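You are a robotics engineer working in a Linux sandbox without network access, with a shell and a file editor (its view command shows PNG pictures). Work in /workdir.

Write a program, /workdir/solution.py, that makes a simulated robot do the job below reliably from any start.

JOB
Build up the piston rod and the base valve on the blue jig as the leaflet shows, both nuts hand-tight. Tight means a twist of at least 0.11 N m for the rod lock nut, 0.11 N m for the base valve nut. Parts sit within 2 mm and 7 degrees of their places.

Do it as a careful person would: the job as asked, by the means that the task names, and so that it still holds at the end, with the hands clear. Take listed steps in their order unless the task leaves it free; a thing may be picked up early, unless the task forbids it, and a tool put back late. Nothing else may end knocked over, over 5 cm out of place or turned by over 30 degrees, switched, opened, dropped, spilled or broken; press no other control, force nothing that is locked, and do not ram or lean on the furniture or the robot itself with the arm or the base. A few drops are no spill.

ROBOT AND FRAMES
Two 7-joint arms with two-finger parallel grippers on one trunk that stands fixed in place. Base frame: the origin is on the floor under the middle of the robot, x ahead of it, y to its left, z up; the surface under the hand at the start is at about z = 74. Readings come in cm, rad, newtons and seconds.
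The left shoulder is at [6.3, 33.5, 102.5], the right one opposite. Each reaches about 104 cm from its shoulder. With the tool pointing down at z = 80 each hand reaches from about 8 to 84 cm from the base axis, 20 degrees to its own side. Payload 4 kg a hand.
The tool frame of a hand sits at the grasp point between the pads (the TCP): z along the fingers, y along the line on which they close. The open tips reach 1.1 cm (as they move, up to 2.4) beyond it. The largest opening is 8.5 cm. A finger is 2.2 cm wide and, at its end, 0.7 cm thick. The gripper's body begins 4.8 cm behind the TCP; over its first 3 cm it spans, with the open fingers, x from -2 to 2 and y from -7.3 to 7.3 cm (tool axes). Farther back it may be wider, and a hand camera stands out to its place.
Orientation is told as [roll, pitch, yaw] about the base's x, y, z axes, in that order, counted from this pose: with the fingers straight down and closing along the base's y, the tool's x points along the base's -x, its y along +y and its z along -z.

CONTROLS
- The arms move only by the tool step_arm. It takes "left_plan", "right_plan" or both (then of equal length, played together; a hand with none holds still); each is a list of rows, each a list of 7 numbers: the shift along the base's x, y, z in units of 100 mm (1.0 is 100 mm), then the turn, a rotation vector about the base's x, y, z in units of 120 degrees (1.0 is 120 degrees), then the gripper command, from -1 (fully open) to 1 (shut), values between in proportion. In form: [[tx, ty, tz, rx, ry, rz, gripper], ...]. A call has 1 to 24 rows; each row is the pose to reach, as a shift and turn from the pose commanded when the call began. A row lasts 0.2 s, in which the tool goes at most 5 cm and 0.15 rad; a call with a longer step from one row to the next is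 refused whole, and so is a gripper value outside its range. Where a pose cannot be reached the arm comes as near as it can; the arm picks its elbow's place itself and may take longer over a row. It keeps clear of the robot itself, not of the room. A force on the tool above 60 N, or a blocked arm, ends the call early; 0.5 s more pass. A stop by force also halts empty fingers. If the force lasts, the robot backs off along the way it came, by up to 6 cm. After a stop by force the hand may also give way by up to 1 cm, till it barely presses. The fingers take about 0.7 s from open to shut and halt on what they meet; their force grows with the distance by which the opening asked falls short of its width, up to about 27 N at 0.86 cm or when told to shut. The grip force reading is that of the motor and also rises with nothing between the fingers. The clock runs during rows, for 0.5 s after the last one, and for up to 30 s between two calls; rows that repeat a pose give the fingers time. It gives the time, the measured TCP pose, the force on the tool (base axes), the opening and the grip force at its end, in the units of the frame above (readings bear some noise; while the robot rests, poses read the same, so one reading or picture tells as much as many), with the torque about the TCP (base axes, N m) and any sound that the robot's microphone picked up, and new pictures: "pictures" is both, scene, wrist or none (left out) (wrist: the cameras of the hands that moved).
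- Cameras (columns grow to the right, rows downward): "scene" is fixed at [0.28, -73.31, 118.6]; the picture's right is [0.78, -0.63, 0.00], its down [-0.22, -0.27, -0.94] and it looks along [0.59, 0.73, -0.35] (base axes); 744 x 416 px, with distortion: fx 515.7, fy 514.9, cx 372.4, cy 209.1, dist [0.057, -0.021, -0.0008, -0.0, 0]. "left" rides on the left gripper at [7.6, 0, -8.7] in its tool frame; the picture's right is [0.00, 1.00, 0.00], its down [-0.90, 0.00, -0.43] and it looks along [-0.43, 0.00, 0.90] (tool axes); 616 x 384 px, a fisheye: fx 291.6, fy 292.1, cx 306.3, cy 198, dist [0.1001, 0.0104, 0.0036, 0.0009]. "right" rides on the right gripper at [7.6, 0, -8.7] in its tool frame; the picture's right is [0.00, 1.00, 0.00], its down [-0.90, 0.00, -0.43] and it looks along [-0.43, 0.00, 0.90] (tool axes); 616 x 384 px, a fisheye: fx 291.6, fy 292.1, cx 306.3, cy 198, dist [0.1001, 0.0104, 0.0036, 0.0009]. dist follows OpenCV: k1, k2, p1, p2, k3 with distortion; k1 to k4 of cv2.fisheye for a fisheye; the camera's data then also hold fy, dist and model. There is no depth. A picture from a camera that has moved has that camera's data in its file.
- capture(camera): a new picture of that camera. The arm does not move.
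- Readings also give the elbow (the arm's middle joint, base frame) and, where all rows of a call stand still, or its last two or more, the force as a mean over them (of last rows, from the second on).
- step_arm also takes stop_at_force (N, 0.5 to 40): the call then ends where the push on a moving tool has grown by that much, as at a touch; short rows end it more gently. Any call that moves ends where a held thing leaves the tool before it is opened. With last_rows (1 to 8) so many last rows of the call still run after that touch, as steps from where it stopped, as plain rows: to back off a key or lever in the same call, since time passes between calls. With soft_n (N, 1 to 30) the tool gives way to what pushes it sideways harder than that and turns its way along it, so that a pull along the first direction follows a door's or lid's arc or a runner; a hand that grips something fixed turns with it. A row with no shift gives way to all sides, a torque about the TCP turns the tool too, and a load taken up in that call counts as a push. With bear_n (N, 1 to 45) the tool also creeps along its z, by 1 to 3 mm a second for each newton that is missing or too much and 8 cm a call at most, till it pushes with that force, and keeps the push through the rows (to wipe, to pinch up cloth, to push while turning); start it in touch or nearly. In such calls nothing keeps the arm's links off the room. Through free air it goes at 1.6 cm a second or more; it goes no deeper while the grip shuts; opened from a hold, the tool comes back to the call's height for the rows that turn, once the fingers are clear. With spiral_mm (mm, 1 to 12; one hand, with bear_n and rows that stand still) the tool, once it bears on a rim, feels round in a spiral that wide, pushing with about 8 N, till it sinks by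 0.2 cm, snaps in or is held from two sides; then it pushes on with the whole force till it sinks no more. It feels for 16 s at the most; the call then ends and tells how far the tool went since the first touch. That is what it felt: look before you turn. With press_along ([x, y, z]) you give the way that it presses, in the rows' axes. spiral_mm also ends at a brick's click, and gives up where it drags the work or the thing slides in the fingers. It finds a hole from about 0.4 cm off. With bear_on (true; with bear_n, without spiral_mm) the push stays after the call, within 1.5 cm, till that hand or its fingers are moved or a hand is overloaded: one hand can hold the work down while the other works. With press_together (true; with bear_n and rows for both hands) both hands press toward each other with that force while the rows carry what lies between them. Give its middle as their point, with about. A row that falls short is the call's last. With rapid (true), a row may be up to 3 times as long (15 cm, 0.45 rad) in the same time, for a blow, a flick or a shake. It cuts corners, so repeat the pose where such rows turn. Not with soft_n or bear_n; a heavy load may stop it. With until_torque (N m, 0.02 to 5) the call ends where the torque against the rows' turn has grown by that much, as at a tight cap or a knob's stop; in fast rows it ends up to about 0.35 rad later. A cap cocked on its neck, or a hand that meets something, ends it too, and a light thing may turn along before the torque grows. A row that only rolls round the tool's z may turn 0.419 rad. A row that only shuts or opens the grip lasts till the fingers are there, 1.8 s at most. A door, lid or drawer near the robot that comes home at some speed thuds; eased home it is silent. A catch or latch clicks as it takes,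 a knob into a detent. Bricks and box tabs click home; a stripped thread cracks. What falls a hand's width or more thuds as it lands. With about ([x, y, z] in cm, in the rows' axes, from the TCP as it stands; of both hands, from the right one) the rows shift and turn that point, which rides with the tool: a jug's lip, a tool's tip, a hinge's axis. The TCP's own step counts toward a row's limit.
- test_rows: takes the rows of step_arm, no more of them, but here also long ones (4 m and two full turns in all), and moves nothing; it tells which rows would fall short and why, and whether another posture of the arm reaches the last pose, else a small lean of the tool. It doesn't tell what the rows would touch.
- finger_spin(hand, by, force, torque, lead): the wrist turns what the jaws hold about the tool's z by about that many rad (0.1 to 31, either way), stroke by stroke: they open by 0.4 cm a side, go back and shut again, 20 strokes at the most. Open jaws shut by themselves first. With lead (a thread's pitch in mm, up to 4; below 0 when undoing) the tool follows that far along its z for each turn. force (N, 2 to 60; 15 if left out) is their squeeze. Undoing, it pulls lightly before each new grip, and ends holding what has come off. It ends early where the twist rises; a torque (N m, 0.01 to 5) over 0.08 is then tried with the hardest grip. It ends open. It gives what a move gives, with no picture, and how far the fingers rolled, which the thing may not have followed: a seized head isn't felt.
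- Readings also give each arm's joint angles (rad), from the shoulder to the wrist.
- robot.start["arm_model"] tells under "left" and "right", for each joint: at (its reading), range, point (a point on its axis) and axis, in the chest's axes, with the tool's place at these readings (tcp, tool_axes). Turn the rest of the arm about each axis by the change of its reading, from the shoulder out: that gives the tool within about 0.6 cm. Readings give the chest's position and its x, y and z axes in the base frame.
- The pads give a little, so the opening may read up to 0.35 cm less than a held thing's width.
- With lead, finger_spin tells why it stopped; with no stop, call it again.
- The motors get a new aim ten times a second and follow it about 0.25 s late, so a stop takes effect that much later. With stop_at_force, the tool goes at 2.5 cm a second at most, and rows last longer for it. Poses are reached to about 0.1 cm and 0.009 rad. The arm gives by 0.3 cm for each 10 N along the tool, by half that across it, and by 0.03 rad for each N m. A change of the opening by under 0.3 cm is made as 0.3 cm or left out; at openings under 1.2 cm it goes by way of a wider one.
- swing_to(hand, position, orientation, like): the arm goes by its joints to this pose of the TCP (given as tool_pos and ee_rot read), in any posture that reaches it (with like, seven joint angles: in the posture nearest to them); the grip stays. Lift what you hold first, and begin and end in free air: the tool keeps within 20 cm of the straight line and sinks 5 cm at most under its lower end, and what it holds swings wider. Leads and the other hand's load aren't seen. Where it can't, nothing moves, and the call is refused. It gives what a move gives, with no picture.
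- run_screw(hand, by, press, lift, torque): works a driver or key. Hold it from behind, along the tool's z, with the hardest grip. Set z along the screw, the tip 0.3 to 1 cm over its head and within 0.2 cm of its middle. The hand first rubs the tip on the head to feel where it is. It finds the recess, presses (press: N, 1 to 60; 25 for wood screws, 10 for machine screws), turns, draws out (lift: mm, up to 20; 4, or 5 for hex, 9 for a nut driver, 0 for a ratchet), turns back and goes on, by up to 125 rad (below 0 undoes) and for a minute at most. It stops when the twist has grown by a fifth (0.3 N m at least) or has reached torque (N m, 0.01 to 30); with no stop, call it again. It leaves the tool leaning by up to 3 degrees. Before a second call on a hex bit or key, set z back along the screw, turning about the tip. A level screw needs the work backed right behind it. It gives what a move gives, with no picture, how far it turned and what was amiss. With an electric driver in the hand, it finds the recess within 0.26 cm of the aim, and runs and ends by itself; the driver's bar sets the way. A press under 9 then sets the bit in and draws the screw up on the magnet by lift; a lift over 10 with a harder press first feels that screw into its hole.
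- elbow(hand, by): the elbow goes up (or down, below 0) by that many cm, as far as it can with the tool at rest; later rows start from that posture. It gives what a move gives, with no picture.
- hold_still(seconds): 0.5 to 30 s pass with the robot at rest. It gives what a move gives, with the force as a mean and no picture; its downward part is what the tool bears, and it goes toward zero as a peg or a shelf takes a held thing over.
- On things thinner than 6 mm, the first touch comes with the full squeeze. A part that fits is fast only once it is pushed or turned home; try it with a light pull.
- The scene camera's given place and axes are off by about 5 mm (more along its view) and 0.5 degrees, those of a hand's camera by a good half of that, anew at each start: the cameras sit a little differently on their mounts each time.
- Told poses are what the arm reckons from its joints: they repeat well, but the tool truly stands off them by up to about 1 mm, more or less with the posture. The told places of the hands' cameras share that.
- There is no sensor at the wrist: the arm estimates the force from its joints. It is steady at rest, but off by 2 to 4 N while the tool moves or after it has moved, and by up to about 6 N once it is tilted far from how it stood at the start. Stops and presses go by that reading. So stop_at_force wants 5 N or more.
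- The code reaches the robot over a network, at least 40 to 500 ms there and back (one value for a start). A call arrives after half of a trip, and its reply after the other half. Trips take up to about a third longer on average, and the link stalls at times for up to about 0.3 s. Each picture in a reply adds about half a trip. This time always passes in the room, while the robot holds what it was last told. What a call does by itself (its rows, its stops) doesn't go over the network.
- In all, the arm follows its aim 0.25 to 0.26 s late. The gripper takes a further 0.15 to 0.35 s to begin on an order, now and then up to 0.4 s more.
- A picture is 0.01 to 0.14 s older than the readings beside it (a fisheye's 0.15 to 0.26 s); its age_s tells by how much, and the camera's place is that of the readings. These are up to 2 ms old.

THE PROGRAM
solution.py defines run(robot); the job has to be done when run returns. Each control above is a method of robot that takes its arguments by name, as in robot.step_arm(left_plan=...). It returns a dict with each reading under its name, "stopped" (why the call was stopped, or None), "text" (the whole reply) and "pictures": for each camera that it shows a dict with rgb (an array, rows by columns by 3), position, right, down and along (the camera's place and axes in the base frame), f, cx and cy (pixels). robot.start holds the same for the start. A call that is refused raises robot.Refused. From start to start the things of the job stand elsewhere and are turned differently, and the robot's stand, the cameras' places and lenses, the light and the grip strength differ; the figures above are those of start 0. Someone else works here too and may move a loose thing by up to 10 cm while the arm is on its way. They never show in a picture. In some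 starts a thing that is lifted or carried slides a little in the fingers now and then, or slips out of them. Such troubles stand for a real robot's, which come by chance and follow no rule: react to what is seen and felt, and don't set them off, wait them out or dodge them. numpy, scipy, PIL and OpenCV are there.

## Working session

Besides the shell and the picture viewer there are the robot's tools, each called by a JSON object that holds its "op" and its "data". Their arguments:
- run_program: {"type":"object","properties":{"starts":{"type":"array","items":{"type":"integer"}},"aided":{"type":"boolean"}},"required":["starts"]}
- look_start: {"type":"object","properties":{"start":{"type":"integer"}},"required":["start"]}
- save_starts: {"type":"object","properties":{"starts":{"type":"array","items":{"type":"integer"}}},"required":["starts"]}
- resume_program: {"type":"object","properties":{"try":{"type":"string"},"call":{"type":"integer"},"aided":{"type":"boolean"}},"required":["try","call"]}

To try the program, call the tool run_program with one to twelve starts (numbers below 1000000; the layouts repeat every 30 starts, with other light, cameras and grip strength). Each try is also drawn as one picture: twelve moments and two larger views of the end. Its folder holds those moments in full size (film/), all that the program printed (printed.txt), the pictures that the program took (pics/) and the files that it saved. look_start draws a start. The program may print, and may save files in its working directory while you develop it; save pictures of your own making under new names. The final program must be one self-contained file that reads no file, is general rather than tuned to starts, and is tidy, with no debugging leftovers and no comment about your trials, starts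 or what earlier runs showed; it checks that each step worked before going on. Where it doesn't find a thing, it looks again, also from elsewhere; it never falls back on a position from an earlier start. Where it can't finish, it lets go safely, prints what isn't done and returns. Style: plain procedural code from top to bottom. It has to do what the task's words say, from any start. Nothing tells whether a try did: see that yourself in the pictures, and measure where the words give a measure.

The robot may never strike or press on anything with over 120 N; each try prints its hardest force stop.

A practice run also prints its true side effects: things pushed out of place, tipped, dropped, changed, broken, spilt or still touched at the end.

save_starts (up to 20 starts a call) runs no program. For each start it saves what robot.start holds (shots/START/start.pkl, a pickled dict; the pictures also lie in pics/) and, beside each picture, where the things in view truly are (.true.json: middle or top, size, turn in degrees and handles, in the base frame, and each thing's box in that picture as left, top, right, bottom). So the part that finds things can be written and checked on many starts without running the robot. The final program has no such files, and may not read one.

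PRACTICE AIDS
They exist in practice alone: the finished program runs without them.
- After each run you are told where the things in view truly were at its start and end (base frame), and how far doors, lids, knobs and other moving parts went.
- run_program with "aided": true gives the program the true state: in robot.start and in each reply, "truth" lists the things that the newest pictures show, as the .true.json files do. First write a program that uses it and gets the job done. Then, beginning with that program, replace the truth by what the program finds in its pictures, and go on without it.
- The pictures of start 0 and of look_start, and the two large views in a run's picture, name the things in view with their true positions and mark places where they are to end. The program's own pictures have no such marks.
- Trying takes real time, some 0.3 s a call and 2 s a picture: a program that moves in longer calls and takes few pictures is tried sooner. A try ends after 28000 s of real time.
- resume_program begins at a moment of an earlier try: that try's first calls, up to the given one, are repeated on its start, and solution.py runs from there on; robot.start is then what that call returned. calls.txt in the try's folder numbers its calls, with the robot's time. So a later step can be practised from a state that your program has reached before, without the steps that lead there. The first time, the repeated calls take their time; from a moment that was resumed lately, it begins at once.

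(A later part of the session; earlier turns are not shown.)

{"op": "run_program", "data": {"starts": [274,275,276,277,278,279,280,281,282,283,298,299], "aided": true}}

```text
start 274: the program ran to its end; ended at 1823 s after 861 calls; force stops 0; side effects: none; picture: runs/034_start274/film.png
truly, at the start (base frame, cm): foam buffer middle [63.3, 37.9, 75.3], turned 13.0 degrees; striker cap middle [64.7, 30.7, 74.5], turned -54.0 degrees; rod seal middle [55.7, 38.1, 74.4], turned -154.0 degrees; guide bush middle [67.3, 50.0, 75.0], turned -91.0 degrees; rebound bumper middle [73.4, 28.7, 74.5], turned -15.0 degrees; top-out spring middle [73.6, 10.0, 75.3], turned 48.0 degrees; spring collar middle [48.8, 26.1, 74.4], turned -55.0 degrees; stop plate middle [63.3, -18.8, 76.1], turned -95.0 degrees; small valve disc middle [64.2, -7.6, 76.0], turned -95.0 degrees; large valve disc middle [69.8, -8.1, 76.0], turned -95.0 degrees; banded piston middle [48.8, -1.2, 74.7], turned -87.0 degrees; large valve disc middle [69.3, -13.7, 76.0], turned -95.0 degrees; small valve disc middle [63.8, -13.2, 76.0], turned -95.0 degrees; spacer sleeve middle [41.7, -6.6, 74.5], turned 176.0 degrees; valve body middle [66.2, -0.7, 74.5], turned 180.0 degrees; large valve disc middle [68.9, -19.3, 76.0], turned -95.0 degrees
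truly, at the end (base frame, cm): foam buffer middle [60.0, 17.5, 79.5], turned -2.0 degrees; striker cap middle [60.0, 17.5, 81.3], turned -68.0 degrees; rod seal middle [60.0, 17.5, 82.2], turned -147.0 degrees; guide bush middle [60.0, 17.5, 83.7], turned -127.0 degrees; rebound bumper middle [60.0, 17.5, 85.2], turned -35.0 degrees; top-out spring middle [60.1, 17.5, 86.9], turned 81.0 degrees; spring collar middle [60.0, 17.5, 88.6], turned -65.0 degrees; stop plate middle [60.0, 17.5, 89.9], turned -62.0 degrees; large valve disc middle [60.0, 7.5, 79.6], turned -85.0 degrees; banded piston middle [60.0, 17.6, 91.4], turned -61.0 degrees; large valve disc middle [59.9, 17.5, 92.3], turned -66.0 degrees; small valve disc middle [60.0, 17.5, 90.3], turned -62.0 degrees; spacer sleeve middle [59.9, 17.5, 93.2], turned 174.0 degrees; valve body middle [59.9, 7.5, 78.9], turned 117.0 degrees; large valve disc middle [60.0, 17.5, 90.6], turned -67.0 degrees; cone spring middle [60.1, 7.6, 80.3], turned -20.0 degrees
All parts are fitted and both nuts are tight.

start 275: the program ran to its end; ended at 2175 s after 1018 calls; force stops 0; side effects: none; picture: runs/034_start275/film.png
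truly, at the start (base frame, cm): foam buffer middle [69.0, 29.2, 75.3], turned 107.0 degrees; striker cap middle [50.5, 25.4, 74.5], turned -90.0 degrees; rod seal middle [54.6, 6.7, 74.4], turned 84.0 degrees; guide bush middle [52.5, 12.9, 75.0], turned -8.0 degrees; rebound bumper middle [75.4, 10.7, 74.5], turned 80.0 degrees; top-out spring middle [40.0, 1.8, 75.3], turned 19.0 degrees; spring collar middle [71.1, -3.5, 74.4], turned -79.0 degrees; stop plate middle [58.0, -39.5, 76.1], turned -85.0 degrees; small valve disc middle [56.9, -28.3, 76.0], turned -85.0 degrees; large valve disc middle [62.5, -27.8, 76.0], turned -85.0 degrees; banded piston middle [69.3, 7.3, 74.7], turned -124.0 degrees; large valve disc middle [63.0, -33.4, 76.0], turned -85.0 degrees; small valve disc middle [57.4, -33.9, 76.0], turned -85.0 degrees; spacer sleeve middle [71.9, -20.1, 74.5], turned 94.0 degrees; valve body middle [45.9, -43.1, 74.5], turned -97.0 degrees; large valve disc middle [63.5, -39.0, 76.0], turned -85.0 degrees
truly, at the end (base frame, cm): foam buffer middle [60.0, -2.4, 79.5], turned 73.0 degrees; striker cap middle [60.0, -2.5, 81.3], turned -107.0 degrees; rod seal middle [60.0, -2.5, 82.2], turned 130.0 degrees; guide bush middle [60.0, -2.5, 83.7], turned -15.0 degrees; rebound bumper middle [60.0, -2.4, 85.2], turned 91.0 degrees; top-out spring middle [60.0, -2.5, 86.9], turned 41.0 degrees; spring collar middle [60.0, -2.5, 88.6], turned -132.0 degrees; stop plate middle [60.0, -2.4, 89.9], turned -75.0 degrees; banded piston middle [60.0, -2.5, 91.4], turned -136.0 degrees; large valve disc middle [63.2, -33.2, 76.0], turned -86.0 degrees; small valve disc middle [60.0, -2.5, 92.6], turned -16.0 degrees; spacer sleeve middle [60.0, -2.5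, 93.2], turned 104.0 degrees; valve body middle [45.9, -43.1, 74.5], turned -97.0 degrees; large valve disc middle [60.0, -2.5, 92.3], turned -75.0 degrees; cone spring middle [67.8, -17.0, 74.6], turned -108.0 degrees; valve bolt middle [58.7, -53.9, 74.7], turned -160.0 degrees
Not fitted: valve bolt, valve body, large disc, cone spring, base valve nut

start 276: the program ran to its end; ended at 1708 s after 933 calls; force stops 0; side effects: none; picture: runs/034_start276/film.png
truly, at the start (base frame, cm): foam buffer middle [78.9, 34.3, 75.3], turned 145.0 degrees; striker cap middle [53.9, -10.1, 74.5], turned -159.0 degrees; rod seal middle [45.5, 22.4, 74.4], turned -123.0 degrees; guide bush middle [74.8, 1.8, 75.0], turned 63.0 degrees; rebound bumper middle [39.9, -4.6, 74.5], turned 81.0 degrees; top-out spring middle [86.4, 33.8, 75.3], turned 170.0 degrees; spring collar middle [47.9, 3.5, 74.4], turned 18.0 degrees; stop plate middle [68.7, -37.6, 76.1], turned -73.0 degrees; small valve disc middle [65.4, -26.9, 76.0], turned -73.0 degrees; large valve disc middle [70.8, -25.2, 76.0], turned -73.0 degrees; banded piston middle [40.4, -25.7, 74.7], turned -40.0 degrees; large valve disc middle [72.4, -30.6, 76.0], turned -73.0 degrees; small valve disc middle [67.0, -32.2, 76.0], turned -73.0 degrees; spacer sleeve middle [50.2, -35.2, 74.5], turned -152.0 degrees; valve body middle [74.3, -6.8, 74.5], turned -38.0 degrees; large valve disc middle [74.0, -36.0, 76.0], turned -73.0 degrees
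truly, at the end (base frame, cm): foam buffer middle [65.0, 2.5, 79.5], turned 110.0 degrees; striker cap middle [65.0, 2.5, 81.3], turned -150.0 degrees; rod seal middle [65.0, 2.5, 82.2], turned -140.0 degrees; guide bush middle [65.0, 2.5, 83.7], turned 14.0 degrees; rebound bumper middle [65.0, 2.5, 85.2], turned 61.0 degrees; top-out spring middle [65.0, 2.5, 86.9], turned 136.0 degrees; spring collar middle [65.0, 2.5, 88.6], turned -14.0 degrees; stop plate middle [65.0, 2.5, 89.9], turned -62.0 degrees; large valve disc middle [65.0, 2.5, 90.6], turned -47.0 degrees; banded piston middle [65.0, 2.5, 91.4], turned -13.0 degrees; large valve disc middle [65.0, 2.5, 92.3], turned -44.0 degrees; small valve disc middle [65.0, 2.5, 92.6], turned -47.0 degrees; spacer sleeve middle [65.0, 2.5, 93.2], turned -123.0 degrees; valve body middle [65.0, -7.4, 78.9], turned -55.0 degrees; large valve disc middle [65.0, -7.4, 79.6], turned -81.0 degrees; cone spring middle [65.0, -7.4, 80.3], turned -51.0 degrees
All parts are fitted and both nuts are tight.

start 277: the program ran to its end; ended at 2000 s after 898 calls; force stops 0; side effects: none; picture: runs/034_start277/film.png
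truly, at the start (base frame, cm): foam buffer middle [91.5, 22.8, 75.3], turned -88.0 degrees; striker cap middle [42.0, 28.0, 74.5], turned -118.0 degrees; rod seal middle [68.9, 21.6, 74.4], turned -42.0 degrees; guide bush middle [71.4, 11.4, 75.0], turned -139.0 degrees; rebound bumper middle [49.6, -7.8, 74.5], turned -139.0 degrees; top-out spring middle [71.3, -7.9, 75.3], turned 160.0 degrees; spring collar middle [46.5, 6.2, 74.4], turned -79.0 degrees; stop plate middle [56.0, -30.8, 76.1], turned -88.0 degrees; small valve disc middle [55.6, -19.6, 76.0], turned -88.0 degrees; large valve disc middle [61.2, -19.4, 76.0], turned -88.0 degrees; banded piston middle [49.3, 21.3, 74.7], turned 73.0 degrees; large valve disc middle [61.4, -25.0, 76.0], turned -88.0 degrees; small valve disc middle [55.8, -25.2, 76.0], turned -88.0 degrees; spacer sleeve middle [39.3, -3.2, 74.5], turned 141.0 degrees; valve body middle [72.4, -33.1, 74.5], turned -34.0 degrees; large valve disc middle [61.6, -30.6, 76.0], turned -88.0 degrees
truly, at the end (base frame, cm): foam buffer middle [60.0, 7.5, 79.5], turned -103.0 degrees; striker cap middle [60.0, 7.5, 81.3], turned -136.0 degrees; rod seal middle [60.0, 7.5, 82.2], turned -61.0 degrees; guide bush middle [60.1, 7.5, 83.7], turned -151.0 degrees; rebound bumper middle [60.0, 7.5, 85.2], turned -133.0 degrees; top-out spring middle [60.0, 7.4, 86.9], turned 163.0 degrees; spring collar middle [60.0, 7.5, 88.6], turned -66.0 degrees; stop plate middle [60.0, 7.5, 89.9], turned -94.0 degrees; large valve disc middle [60.0, -2.5, 79.6], turned -51.0 degrees; banded piston middle [60.0, 7.6, 91.4], turned 60.0 degrees; large valve disc middle [60.0, 7.6, 92.3], turned -68.0 degrees; valve body middle [60.0, -2.5, 78.9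], turned -10.0 degrees; cone spring middle [60.0, -2.5, 80.3], turned 97.0 degrees; valve bolt middle [60.0, -2.5, 79.7], turned 145.0 degrees; base valve nut middle [60.0, -2.5, 81.4], turned -8.0 degrees
All parts are fitted and both nuts are tight.

start 278: the program ran to its end; ended at 1763 s after 843 calls; force stops 0; side effects: none; picture: runs/034_start278/film.png
truly, at the start (base frame, cm): foam buffer middle [74.6, 27.7, 75.3], turned 84.0 degrees; striker cap middle [43.7, -4.6, 74.5], turned -76.0 degrees; rod seal middle [51.4, 13.8, 74.4], turned -6.0 degrees; guide bush middle [72.3, 34.7, 75.0], turned -90.0 degrees; rebound bumper middle [47.3, -11.3, 74.5], turned 69.0 degrees; top-out spring middle [68.5, 6.5, 75.3], turned -89.0 degrees; spring collar middle [40.0, 23.8, 74.4], turned 35.0 degrees; stop plate middle [67.6, -36.3, 76.1], turned -85.0 degrees; small valve disc middle [66.7, -25.1, 76.0], turned -85.0 degrees; large valve disc middle [72.3, -24.6, 76.0], turned -85.0 degrees; banded piston middle [47.4, 5.4, 74.7], turned -83.0 degrees; large valve disc middle [72.7, -30.2, 76.0], turned -85.0 degrees; small valve disc middle [67.2, -30.7, 76.0], turned -85.0 degrees; spacer sleeve middle [69.2, -10.2, 74.5], turned 129.0 degrees; valve body middle [72.3, -1.8, 74.5], turned 131.0 degrees; large valve disc middle [73.2, -35.8, 76.0], turned -85.0 degrees
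truly, at the end (base frame, cm): foam buffer middle [60.0, -2.4, 79.5], turned 12.0 degrees; striker cap middle [60.0, -2.4, 81.3], turned -90.0 degrees; rod seal middle [60.0, -2.5, 82.2], turned -24.0 degrees; guide bush middle [60.0, -2.5, 83.7], turned -118.0 degrees; rebound bumper middle [60.0, -2.5, 85.2], turned 95.0 degrees; top-out spring middle [60.1, -2.5, 86.9], turned -89.0 degrees; spring collar middle [60.0, -2.5, 88.6], turned 6.0 degrees; stop plate middle [60.0, -2.5, 89.9], turned -68.0 degrees; banded piston middle [60.1, -2.5, 91.4], turned -45.0 degrees; large valve disc middle [60.0, -2.5, 92.3], turned -57.0 degrees; spacer sleeve middle [60.1, -2.5, 93.2], turned 118.0 degrees; valve body middle [60.1, -12.5, 78.9], turned 56.0 degrees; large valve disc middle [60.0, -12.5, 79.6], turned -103.0 degrees; cone spring middle [60.0, -12.5, 80.3], turned 10.0 degrees; valve bolt middle [60.0, -12.5, 79.7], turned -35.0 degrees; rod lock nut middle [60.0, -2.5, 94.3], turned -68.0 degrees
All parts are fitted and both nuts are tight.

start 279: the program ran to its end; ended at 1820 s after 805 calls; force stops 0; side effects: none; picture: runs/034_start279/film.png
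truly, at the start (base frame, cm): foam buffer middle [54.3, 14.9, 75.3], turned -133.0 degrees; striker cap middle [72.2, 4.5, 74.5], turned -10.0 degrees; rod seal middle [77.4, 24.3, 74.4], turned 67.0 degrees; guide bush middle [86.6, 31.1, 75.0], turned 40.0 degrees; rebound bumper middle [71.5, 17.5, 74.5], turned 18.0 degrees; top-out spring middle [57.6, 7.3, 75.3], turned -45.0 degrees; spring collar middle [55.3, 0.9, 74.4], turned -163.0 degrees; stop plate middle [63.5, -28.9, 76.1], turned -105.0 degrees; small valve disc middle [66.5, -18.1, 76.0], turned -105.0 degrees; large valve disc middle [71.9, -19.6, 76.0], turned -105.0 degrees; banded piston middle [56.7, -23.8, 74.7], turned 10.0 degrees; large valve disc middle [70.4, -25.0, 76.0], turned -105.0 degrees; small valve disc middle [65.0, -23.5, 76.0], turned -105.0 degrees; spacer sleeve middle [76.4, -9.3, 74.5], turned -82.0 degrees; valve body middle [61.7, -40.5, 74.5], turned 163.0 degrees; large valve disc middle [68.9, -30.4, 76.0], turned -105.0 degrees
truly, at the end (base frame, cm): foam buffer middle [65.0, 2.5, 79.5], turned -134.0 degrees; striker cap middle [65.0, 2.5, 81.3], turned -18.0 degrees; rod seal middle [65.1, 2.5, 82.2], turned 54.0 degrees; guide bush middle [65.0, 2.5, 83.7], turned 14.0 degrees; rebound bumper middle [65.0, 2.5, 85.2], turned -3.0 degrees; top-out spring middle [65.0, 2.5, 86.9], turned -67.0 degrees; spring collar middle [65.0, 2.6, 88.6], turned -164.0 degrees; stop plate middle [65.0, 2.6, 89.9], turned -76.0 degrees; large valve disc middle [65.0, 2.5, 90.6], turned -101.0 degrees; banded piston middle [65.0, 2.5, 91.4], turned 30.0 degrees; large valve disc middle [70.4, -25.0, 76.0], turned -105.0 degrees; small valve disc middle [65.0, 2.5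, 92.6], turned -77.0 degrees; spacer sleeve middle [65.0, 2.5, 93.2], turned -78.0 degrees; valve body middle [65.1, -7.5, 78.9], turned -146.0 degrees; large valve disc middle [65.0, 2.5, 92.3], turned -76.0 degrees; cone spring middle [74.6, -42.7, 74.6], turned -160.0 degrees
Not fitted: large disc, cone spring, base valve nut

start 280: the program ran to its end; ended at 1472 s after 818 calls; force stops 0; side effects: none; picture: runs/034_start280/film.png
truly, at the start (base frame, cm): foam buffer middle [56.7, 29.3, 75.3], turned -176.0 degrees; striker cap middle [61.9, 19.1, 74.5], turned 59.0 degrees; rod seal middle [68.1, 33.2, 74.4], turned -70.0 degrees; guide bush middle [76.8, 42.9, 75.0], turned 56.0 degrees; rebound bumper middle [51.8, 1.7, 74.5], turned -126.0 degrees; top-out spring middle [56.2, 18.7, 75.3], turned 177.0 degrees; spring collar middle [73.9, 6.1, 74.4], turned -29.0 degrees; stop plate middle [71.2, -31.6, 76.1], turned -86.0 degrees; small valve disc middle [70.5, -20.4, 76.0], turned -86.0 degrees; large valve disc middle [76.1, -20.1, 76.0], turned -86.0 degrees; banded piston middle [53.2, 13.0, 74.7], turned 159.0 degrees; large valve disc middle [76.5, -25.6, 76.0], turned -86.0 degrees; small valve disc middle [70.9, -26.0, 76.0], turned -86.0 degrees; spacer sleeve middle [48.8, 7.4, 74.5], turned 104.0 degrees; valve body middle [55.2, -13.7, 74.5], turned 102.0 degrees; large valve disc middle [76.8, -31.2, 76.0], turned -86.0 degrees
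truly, at the end (base frame, cm): foam buffer middle [65.0, 7.5, 79.5], turned 165.0 degrees; striker cap middle [65.0, 7.5, 81.3], turned 51.0 degrees; rod seal middle [65.0, 7.5, 82.2], turned -92.0 degrees; guide bush middle [65.0, 7.5, 83.7], turned 26.0 degrees; rebound bumper middle [65.0, 7.5, 85.2], turned -134.0 degrees; top-out spring middle [65.0, 7.4, 86.9], turned 159.0 degrees; spring collar middle [65.0, 7.5, 88.6], turned -77.0 degrees; stop plate middle [65.0, 7.5, 89.9], turned -62.0 degrees; banded piston middle [65.0, 7.5, 91.4], turned 149.0 degrees; large valve disc middle [65.0, -2.5, 79.6], turned -58.0 degrees; spacer sleeve middle [64.9, 7.5, 93.2], turned 94.0 degrees; valve body middle [65.0, -2.5, 78.9], turned 78.0 degrees; large valve disc middle [65.0, 7.4, 92.3], turned -70.0 degrees; cone spring middle [65.1, -2.4, 80.3], turned 42.0 degrees; valve bolt middle [65.0, -2.5, 79.7], turned -34.0 degrees; rod lock nut middle [65.0, 7.5, 94.3], turned 116.0 degrees
All parts are fitted and both nuts are tight.

start 281: the program ran to its end; ended at 1642 s after 918 calls; force stops 0; side effects: none; picture: runs/034_start281/film.png
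truly, at the start (base frame, cm): foam buffer middle [72.7, 39.1, 75.3], turned -139.0 degrees; striker cap middle [61.5, 20.0, 74.5], turned -8.0 degrees; rod seal middle [82.0, 34.6, 74.4], turned 42.0 degrees; guide bush middle [50.6, 22.1, 75.0], turned -120.0 degrees; rebound bumper middle [75.3, 22.5, 74.5], turned -3.0 degrees; top-out spring middle [75.5, 47.7, 75.3], turned -173.0 degrees; spring collar middle [55.4, -2.4, 74.4], turned -59.0 degrees; stop plate middle [67.8, -28.5, 76.1], turned -98.0 degrees; small valve disc middle [69.4, -17.4, 76.0], turned -98.0 degrees; large valve disc middle [75.0, -18.2, 76.0], turned -98.0 degrees; banded piston middle [58.2, -10.5, 74.7], turned 34.0 degrees; large valve disc middle [74.2, -23.7, 76.0], turned -98.0 degrees; small valve disc middle [68.6, -22.9, 76.0], turned -98.0 degrees; spacer sleeve middle [82.8, -9.7, 74.5], turned 17.0 degrees; valve body middle [53.4, -20.8, 74.5], turned -162.0 degrees; large valve disc middle [73.4, -29.3, 76.0], turned -98.0 degrees
truly, at the end (base frame, cm): foam buffer middle [70.0, 7.6, 79.5], turned -170.0 degrees; striker cap middle [70.0, 7.5, 81.3], turned -4.0 degrees; rod seal middle [70.0, 7.5, 82.2], turned 24.0 degrees; guide bush middle [70.0, 7.5, 83.7], turned -136.0 degrees; rebound bumper middle [70.0, 7.5, 85.2], turned -10.0 degrees; top-out spring middle [70.0, 7.6, 86.9], turned 156.0 degrees; spring collar middle [70.0, 7.5, 88.6], turned -36.0 degrees; stop plate middle [70.0, 7.6, 89.9], turned -75.0 degrees; large valve disc middle [70.0, -2.5, 79.6], turned -49.0 degrees; banded piston middle [70.0, 7.6, 91.4], turned 36.0 degrees; large valve disc middle [70.0, 7.5, 92.3], turned -76.0 degrees; spacer sleeve middle [70.0, 7.5, 93.2],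 turned 42.0 degrees; valve body middle [70.0, -2.5, 78.9], turned 175.0 degrees; cone spring middle [70.0, -2.5, 80.3], turned 100.0 degrees; valve bolt middle [70.0, -2.5, 79.7], turned -95.0 degrees; rod lock nut middle [70.0, 7.5, 94.3], turned -174.0 degrees
All parts are fitted and both nuts are tight.

start 282: the program ran to its end; ended at 1626 s after 849 calls; force stops 0; side effects: none; picture: runs/034_start282/film.png
truly, at the start (base frame, cm): foam buffer middle [48.4, 11.4, 75.3], turned -83.0 degrees; striker cap middle [40.3, 36.4, 74.5], turned -41.0 degrees; rod seal middle [86.5, 26.0, 74.4], turned 112.0 degrees; guide bush middle [59.4, 17.3, 75.0], turned 170.0 degrees; rebound bumper middle [88.9, 18.6, 74.5], turned 33.0 degrees; top-out spring middle [53.8, 3.6, 75.3], turned 147.0 degrees; spring collar middle [67.2, 26.0, 74.4], turned 19.0 degrees; stop plate middle [63.4, -23.3, 76.1], turned -111.0 degrees; small valve disc middle [67.4, -12.9, 76.0], turned -111.0 degrees; large valve disc middle [72.7, -14.9, 76.0], turned -111.0 degrees; banded piston middle [50.0, -5.9, 74.7], turned 140.0 degrees; large valve disc middle [70.6, -20.1, 76.0], turned -111.0 degrees; small valve disc middle [65.4, -18.1, 76.0], turned -111.0 degrees; spacer sleeve middle [46.9, 3.3, 74.5], turned 3.0 degrees; valve body middle [70.9, -4.3, 74.5], turned -62.0 degrees; large valve disc middle [68.6, -25.3, 76.0], turned -111.0 degrees
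truly, at the end (base frame, cm): foam buffer middle [60.0, 7.6, 79.5], turned -92.0 degrees; striker cap middle [60.1, 7.5, 81.3], turned -62.0 degrees; rod seal middle [60.0, 7.5, 82.2], turned 93.0 degrees; guide bush middle [60.0, 7.5, 83.7], turned -166.0 degrees; rebound bumper middle [60.0, 7.5, 85.2], turned 14.0 degrees; top-out spring middle [60.0, 7.6, 86.9], turned -178.0 degrees; spring collar middle [60.0, 7.5, 88.6], turned 19.0 degrees; stop plate middle [60.0, 7.6, 89.9], turned -63.0 degrees; large valve disc middle [60.0, -2.5, 79.6], turned -46.0 degrees; banded piston middle [60.0, 7.5, 91.4], turned 174.0 degrees; large valve disc middle [60.0, 7.5, 92.3], turned -97.0 degrees; small valve disc middle [60.0, 7.5, 92.6], turned -128.0 degrees; spacer sleeve middle [60.0, 7.5, 93.2], turned -17.0 degrees; valve body middle [60.0, -2.5, 78.9], turned -53.0 degrees; cone spring middle [60.0, -2.4, 80.3], turned 43.0 degrees; valve bolt middle [60.0, -2.5, 79.7], turned 149.0 degrees
All parts are fitted and both nuts are tight.

start 283: the program ran to its end; ended at 1802 s after 966 calls; force stops 0; side effects: none; picture: runs/034_start283/film.png
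truly, at the start (base frame, cm): foam buffer middle [46.5, 26.3, 75.3], turned 47.0 degrees; striker cap middle [67.1, 43.1, 74.5], turned -142.0 degrees; rod seal middle [83.1, 17.0, 74.4], turned 69.0 degrees; guide bush middle [49.0, 12.9, 75.0], turned 176.0 degrees; rebound bumper middle [83.6, 28.8, 74.5], turned -52.0 degrees; top-out spring middle [70.8, 27.8, 75.3], turned 122.0 degrees; spring collar middle [45.9, 32.2, 74.4], turned 137.0 degrees; stop plate middle [63.0, -31.5, 76.1], turned -97.0 degrees; small valve disc middle [64.4, -20.4, 76.0], turned -97.0 degrees; large valve disc middle [70.0, -21.1, 76.0], turned -97.0 degrees; banded piston middle [53.3, -1.2, 74.7], turned -103.0 degrees; large valve disc middle [69.2, -26.7, 76.0], turned -97.0 degrees; small valve disc middle [63.7, -25.9, 76.0], turned -97.0 degrees; spacer sleeve middle [70.5, -0.7, 74.5], turned -62.0 degrees; valve body middle [50.4, -9.5, 74.5], turned 136.0 degrees; large valve disc middle [68.5, -32.2, 76.0], turned -97.0 degrees
truly, at the end (base frame, cm): foam buffer middle [60.0, 7.5, 79.5], turned 30.0 degrees; striker cap middle [60.0, 7.6, 81.3], turned 179.0 degrees; rod seal middle [60.0, 7.5, 82.2], turned 47.0 degrees; guide bush middle [60.0, 7.5, 83.7], turned 170.0 degrees; rebound bumper middle [60.0, 7.6, 85.2], turned -75.0 degrees; top-out spring middle [60.1, 7.5, 86.9], turned 93.0 degrees; spring collar middle [60.0, 7.5, 88.6], turned 76.0 degrees; stop plate middle [60.0, 7.6, 89.9], turned -62.0 degrees; large valve disc middle [60.0, -2.5, 79.6], turned -63.0 degrees; banded piston middle [60.0, 7.5, 91.4], turned 115.0 degrees; large valve disc middle [60.0, 7.5, 92.3], turned -64.0 degrees; small valve disc middle [60.0, 7.5, 90.3],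 turned -49.0 degrees; spacer sleeve middle [60.0, 7.5, 93.2], turned -54.0 degrees; valve body middle [60.0, -2.5, 78.9], turned 166.0 degrees; large valve disc middle [60.0, 7.5, 90.6], turned -70.0 degrees; cone spring middle [60.0, -2.5, 80.3], turned -87.0 degrees
All parts are fitted and both nuts are tight.

start 298: the program ran to its end; ended at 1885 s after 942 calls; force stops 0; side effects: none; picture: runs/034_start298/film.png
truly, at the start (base frame, cm): foam buffer middle [44.1, 16.0, 75.3], turned 28.0 degrees; striker cap middle [77.7, 33.4, 74.5], turned -118.0 degrees; rod seal middle [71.4, 26.1, 74.4], turned 44.0 degrees; guide bush middle [72.0, 45.7, 75.0], turned -26.0 degrees; rebound bumper middle [71.8, 17.8, 74.5], turned -14.0 degrees; top-out spring middle [67.9, 7.6, 75.3], turned 127.0 degrees; spring collar middle [37.9, 35.4, 74.4], turned -115.0 degrees; stop plate middle [59.7, -20.2, 76.1], turned -89.0 degrees; small valve disc middle [59.4, -9.0, 76.0], turned -89.0 degrees; large valve disc middle [65.0, -8.9, 76.0], turned -89.0 degrees; banded piston middle [57.5, -30.3, 74.7], turned -58.0 degrees; large valve disc middle [65.1, -14.5, 76.0], turned -89.0 degrees; small valve disc middle [59.5, -14.6, 76.0], turned -89.0 degrees; spacer sleeve middle [50.4, -2.1, 74.5], turned -143.0 degrees; valve body middle [63.8, -0.8, 74.5], turned 177.0 degrees; large valve disc middle [65.3, -20.1, 76.0], turned -89.0 degrees
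truly, at the end (base frame, cm): foam buffer middle [60.0, 17.5, 79.5], turned 31.0 degrees; striker cap middle [60.0, 17.6, 81.3], turned -130.0 degrees; rod seal middle [59.9, 17.5, 82.2], turned 32.0 degrees; guide bush middle [60.0, 17.6, 83.7], turned -59.0 degrees; rebound bumper middle [60.0, 17.5, 85.2], turned -12.0 degrees; top-out spring middle [60.0, 17.5, 86.9], turned 53.0 degrees; spring collar middle [60.0, 17.5, 88.6], turned -133.0 degrees; stop plate middle [60.0, 17.5, 89.9], turned -80.0 degrees; large valve disc middle [60.0, 17.5, 90.6], turned -95.0 degrees; banded piston middle [60.0, 17.5, 91.4], turned 11.0 degrees; small valve disc middle [60.0, 17.5, 90.3], turned -38.0 degrees; valve body middle [60.0, 7.5, 78.9], turned 120.0 degrees; large valve disc middle [60.0, 7.5, 79.6], turned -103.0 degrees; cone spring middle [59.9, 7.5, 80.3], turned 81.0 degrees; valve bolt middle [60.0, 7.5, 79.7], turned -155.0 degrees; base valve nut middle [60.0, 7.5, 81.4], turned 67.0 degrees
All parts are fitted and both nuts are tight.

start 299: the program ran to its end; ended at 1660 s after 850 calls; force stops 0; side effects: none; picture: runs/034_start299/film.png
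truly, at the start (base frame, cm): foam buffer middle [45.3, 25.9, 75.3], turned 18.0 degrees; striker cap middle [45.8, -3.4, 74.5], turned -92.0 degrees; rod seal middle [56.6, 14.4, 74.4], turned -166.0 degrees; guide bush middle [71.0, -5.7, 75.0], turned 66.0 degrees; rebound bumper middle [49.4, 13.0, 74.5], turned -172.0 degrees; top-out spring middle [39.8, -3.6, 75.3], turned -25.0 degrees; spring collar middle [64.9, 30.2, 74.4], turned -106.0 degrees; stop plate middle [66.4, -33.0, 76.1], turned -68.0 degrees; small valve disc middle [62.2, -22.6, 76.0], turned -68.0 degrees; large valve disc middle [67.4, -20.5, 76.0], turned -68.0 degrees; banded piston middle [48.9, -40.2, 74.7], turned -2.0 degrees; large valve disc middle [69.5, -25.7, 76.0], turned -68.0 degrees; small valve disc middle [64.3, -27.8, 76.0], turned -68.0 degrees; spacer sleeve middle [45.9, -9.5, 74.5], turned -89.0 degrees; valve body middle [49.3, -17.4, 74.5], turned 45.0 degrees; large valve disc middle [71.6, -30.9, 76.0], turned -68.0 degrees
truly, at the end (base frame, cm): foam buffer middle [60.0, -2.5, 79.5], turned -30.0 degrees; striker cap middle [60.0, -2.5, 81.3], turned -105.0 degrees; rod seal middle [60.0, -2.5, 82.2], turned 148.0 degrees; guide bush middle [60.0, -2.4, 83.7], turned 25.0 degrees; rebound bumper middle [60.0, -2.5, 85.2], turned 166.0 degrees; top-out spring middle [60.1, -2.5, 86.9], turned -45.0 degrees; spring collar middle [60.0, -2.5, 88.6], turned -136.0 degrees; stop plate middle [60.0, -2.5, 89.9], turned -61.0 degrees; banded piston middle [60.0, -2.4, 91.4], turned 28.0 degrees; large valve disc middle [60.0, -2.4, 92.3], turned -46.0 degrees; small valve disc middle [60.0, -2.4, 92.6], turned -46.0 degrees; spacer sleeve middle [60.0,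 -2.4, 93.2], turned -46.0 degrees; valve body middle [60.0, -12.5, 78.9], turned -21.0 degrees; large valve disc middle [60.0, -12.5, 79.6], turned -92.0 degrees; cone spring middle [60.0, -12.5, 80.3], turned 128.0 degrees; valve bolt middle [60.0, -12.5, 79.7], turned -34.0 degrees
All parts are fitted and both nuts are tight.
```

```bash
cd /workdir/dev; mkdir -p bak2; cp p?_*.py bak2/; python an.py 034; awk '/>fit \(\(valve bolt/{f=1} f' ../runs/034_start275/trace.txt | grep -v -e elbow -e 'holds' -e 'survey' -e '  choose (' -e truth | cut -c1-210 | head -48
```

```text
 656 1354.5 >fit ((valve bolt,nest,3.55))
 661 1366.0  sight (right,(valve bolt,nest,3.55),49.96,38) -> [ 59.77 -12.67]
 661 1366.0  >take (<valve bolt [ 63.49 -48.06] right t38 -10/50 post [ 59.77 -12.67]>)
 665 1376.2   part_centre (view,valve bolt,[ 63.49 -48.06],74.00,0.84) -> [ 63.13 -47.94]
 665 1376.2   face_share (view,valve bolt,[ 63.13 -47.94],74.00) -> 1.00
 665 1376.2   strangers_near (view,<valve bolt [ 63.13 -47.94] foot 74.0 lean 0 to 0>) -> False
 665 1376.2   corner_heading (view,(63.13,-47.94,74.70),0.92) -> -2.84
 666 1379.3  take  -> False
 666 1379.3  sight (right,(valve bolt,nest,3.55),49.96,38) -> [ 59.77 -12.67]
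 666 1379.3  >take (<valve bolt [ 63.13 -47.94] right t38 -13/50 post [ 59.77 -12.67]>)
 669 1385.5   part_centre (view,valve bolt,[ 63.13 -47.94],74.00,0.84) -> [ 63.11 -47.94]
 669 1385.5   face_share (view,valve bolt,[ 63.11 -47.94],74.00) -> 1.00
 669 1385.5   strangers_near (view,<valve bolt [ 63.11 -47.94] foot 74.0 lean 0 to 0>) -> False
 669 1385.5   >grasp (<valve bolt [ 63.11 -47.94] right t38 -13/50 post [ 59.77 -12.67]>,[ 62.49 -47.8   82.11 -12.84  38.  ],[ 62.49 -47.8   77.61 -12.84  38.  ])
 675 1397.2   grasp  -> True
 675 1397.2  take  -> True
 675 1397.2  >put_on (<valve bolt [ 63.11 -47.94] right t38 -13/50 post [ 59.77 -12.67]>,(valve bolt,nest,3.55))
 675 1397.2    way_between (right,[ 62.43 -47.78  82.1  -12.89  37.99],[ 55.49 -17.75  83.06  49.96  38.  ],0.80,0.95) -> ([ 55.49 -23.75  82.1   49.96  38.  ],[ 55.49 -23.75  83.06  49.96  38.  ],[ 55.49 -17.7
 676 1399.4    move! right want [ 55.49 -17.75  83.06  49.96  38.  ] at [ 57.37 -30.33  82.12  32.74  37.76] F [0.5, 0.4, -3.0] w 0.0 stopped in row 7 (right hand): the held thing left the tool; the commanded p
 676 1399.4   carry (<valve bolt [ 63.11 -47.94] right t38 -13/50 post [ 59.77 -12.67]>,[ 55.49 -17.75  83.06  49.96  38.  ]) -> False
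 705 1456.9   take_stock ((view,view,view,view,view,view,view,view)) -> True
 705 1456.9   stock valve body[ 45.87 -43.15] base valve nut[ 51.87 -20.81] cone spring[ 67.68 -16.99] valve bolt[ 61.26 -35.2 ]None large disc[ 62.98 -33.46] board ([ 60.2  -33.75],96) leaflet (77.75,-43.80,-0
 705 1456.9  put_on  -> False
 705 1456.9  >inspect (<valve bolt [ 61.26 -35.2 ] foot 74.8 lean None to 0>)
 717 1485.9   fit_outline ((view,view,view,view,view),valve bolt,[ 61.26 -35.2 ]) -> ([ 60.97 -35.38],44.95,66.77)
 717 1485.9  inspect  -> None
 717 1485.9  choose_turn (<valve bolt [ 60.97 -35.38] foot 74.8 lean 66.77 to 45>) -> <turn valve bolt right grip [ 61.68 -34.68  77.98  44.95  -4.  ] -> t63 w1.9 pt [-0.85  0.    2.24] rest 0.45>
 718 1491.0  >grasp (<turn valve bolt right grip [ 61.68 -34.68  77.98  44.95  -4.  ] -> t63 w1.9 pt [-0.85  0.    2.24] rest 0.45>,[ 61.68 -34.68  82.98  44.95  -4.  ],[ 61.68 -34.68  77.98  44.95  -4.  ])
 724 1503.7  grasp  -> True
 724 1503.7  >set_down (<turn valve bolt right grip [ 61.68 -34.68  77.98  44.95  -4.  ] -> t63 w1.9 pt [-0.85  0.    2.24] rest 0.45>)
 724 1503.7   choose_place (<turn valve bolt right grip [ 61.68 -34.68  77.98  44.95  -4.  ] -> t63 w1.9 pt [-0.85  0.    2.24] rest 0.45>) -> (<valve bolt [ 62. -52.] foot 74.0 lean 0.00 to 25>,([ 60.55 -52.68
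 724 1503.7    way_between (right,[ 61.63 -34.69  82.95  45.12  -4.01],[ 60.55 -52.68  81.23  25.12  62.77],1.90,0.95) -> ([ 61.63 -40.69  82.95  45.12  -4.01],[ 61.63 -40.69  81.23  45.12  -4.01],[ 60.55 -52.6
 726 1508.2    text step_arm ['heard: thud']
 726 1510.1    move! right want [ 60.56 -52.69 106.    24.75  62.68] at [ 60.59 -52.74 104.18  24.65  62.62] F [2.2, 0.0, -4.6] w 0.92 stopped in row 6 (right hand): the held thing left the tool; the commanded 
 728 1516.8   carry (<turn valve bolt right grip [ 61.68 -34.68  77.98  44.95  -4.  ] -> t63 w1.9 pt [-0.85  0.    2.24] rest 0.45>,[ 60.55 -52.68  81.23  25.12  62.77]) -> True
 757 1575.1   take_stock ((view,view,view,view,view,view,view,view)) -> True
 757 1575.1   stock valve body[ 45.87 -43.15] base valve nut[ 51.87 -20.81] cone spring[ 67.68 -16.99] valve bolt[ 59.49 -41.31]None large disc[ 62.98 -33.46] board ([ 60.2  -33.75],96) leaflet (77.75,-43.80,-0
 757 1575.1  set_down  -> None
 757 1575.1  >inspect (<valve bolt [ 59.49 -41.31] foot 74.8 lean None to 0>)
 769 1604.6   fit_outline ((view,view,view,view,view),valve bolt,[ 59.49 -41.31]) -> ([ 59.34 -41.4 ],-54.95,112.65)
 769 1604.6  inspect  -> None
 769 1604.6  choose_turn (<valve bolt [ 59.34 -41.4 ] foot 74.8 lean 112.65 to -55>) -> <turn valve bolt right grip [ 59.27 -41.29  77.74 -54.95   4.  ] -> t27 w1.9 pt [0.   0.   1.94] rest 1.05>
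 770 1614.2  >grasp (<turn valve bolt right grip [ 59.27 -41.29  77.74 -54.95   4.  ] -> t27 w1.9 pt [0.   0.   1.94] rest 1.05>,[ 59.27 -41.29  82.74 -54.95   4.  ],[ 59.27 -41.29  77.74 -54.95   4.  ])
 776 1626.6  grasp  -> True
 776 1626.6  >set_down (<turn valve bolt right grip [ 59.27 -41.29  77.74 -54.95   4.  ] -> t27 w1.9 pt [0.   0.   1.94] rest 1.05>)
 776 1626.6    choose_turn (<valve bolt [ 58. -52.] foot 74.0 lean 90.00 to -55>,12) -> <turn valve bolt right grip [ 58.74 -53.06  76.96 -54.99 -12.  ] -> t68 w1.9 pt [-0.85  0.    2.24] rest 1.22>
 776 1626.6   choose_place (<turn valve bolt right grip [ 59.27 -41.29  77.74 -54.95   4.  ] -> t27 w1.9 pt [0.   0.   1.94] rest 1.05>) -> (<valve bolt [ 58. -52.] foot 74.0 lean 90.00 to -55>,([ 57.5  -51.29 
 776 1626.6    way_between (right,[ 59.21 -41.3   82.82 -54.99   4.01],[ 57.5  -51.29  81.78 -54.99  26.65],1.90,0.95) -> ([ 59.21 -47.3   82.82 -54.99   4.01],[ 59.21 -47.3   81.78 -54.99   4.01],[ 57.5  -51.2Traceback (most recent call last):
  File "/workdir/dev/an.py", line 28, in <module>
    e=np.linalg.norm([float(x) for x in m[1].split()])
                      ~~~~~^^^
ValueError: could not convert string to float: '-0.17]'
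```

```bash
cd /workdir/dev; grep -n '>fit' ../runs/034_start279/trace.txt | tail -1; awk '/>fit \(\(large disc,bolt/{f=1} f' ../runs/034_start279/trace.txt | grep -v -e elbow -e 'holds' -e 'survey' | cut -c1-230 | head -30; grep ' stock ' ../runs/034_start279/trace.txt | cut -c1-700 | head -3
```

```text
597: 794 1758.0 >fit ((large disc,bolt,5.50))
 794 1758.0 >fit ((large disc,bolt,5.50))
 794 1758.0  >inspect (<large disc [68.06 -2.28] foot 75.2 lean None to 0>)
 804 1789.0   fit_outline ((view,view,view,view),large disc,[68.06 -2.28]) -> ([63.96 -0.04],90.19,85.36)
 804 1789.0   truth 
 804 1789.0  inspect  -> None
 804 1789.0  choose_turn (<large disc [63.96 -0.04] foot 75.2 lean 85.36 to 90>) -> None
 804 1789.0 fit  -> False
  52  122.6 stock base valve nut[ 42.57 -22.76] rod lock nut[49.13 10.83] foam buffer[54.31 14.86] spring collar[55.32  0.91] banded piston[ 56.69 -23.9 ] top-out spring[57.59  7.3 ] valve bolt[61.13 13.64] valve body[ 61.74 -40.53] rebound bumper[71.53 17.45] striker cap[72.21  4.43] cone spring[ 74.49 -42.72] spacer sleeve[76.35 -9.35] rod seal[77.22 24.3 ] guide bush[86.57 31.07] large disc[ 68.85 -30.6 ] stop plate[ 63.46 -29.06] small disc[ 65.01 -23.68] large disc[ 71.94 -19.84] small disc[ 66.55 -18.3 ] board ([ 67.7  -24.45],74) leaflet (82.40,-36.90,5.55)
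 637 1399.7   stock base valve nut[ 42.57 -22.76] valve bolt[59.22 -8.61]None valve body[ 61.74 -40.53] cone spring[ 74.49 -42.72] large disc[68.06 -2.28]None board ([ 67.7  -24.15],74) leaflet (82.40,-36.90,5.55)
 754 1663.2   stock base valve nut[ 42.57 -22.76] valve body[ 59.92 -20.65]None cone spring[ 74.49 -42.72] large disc[68.06 -2.28]None board ([ 67.7  -24.45],74) leaflet (82.40,-36.90,5.55)
```

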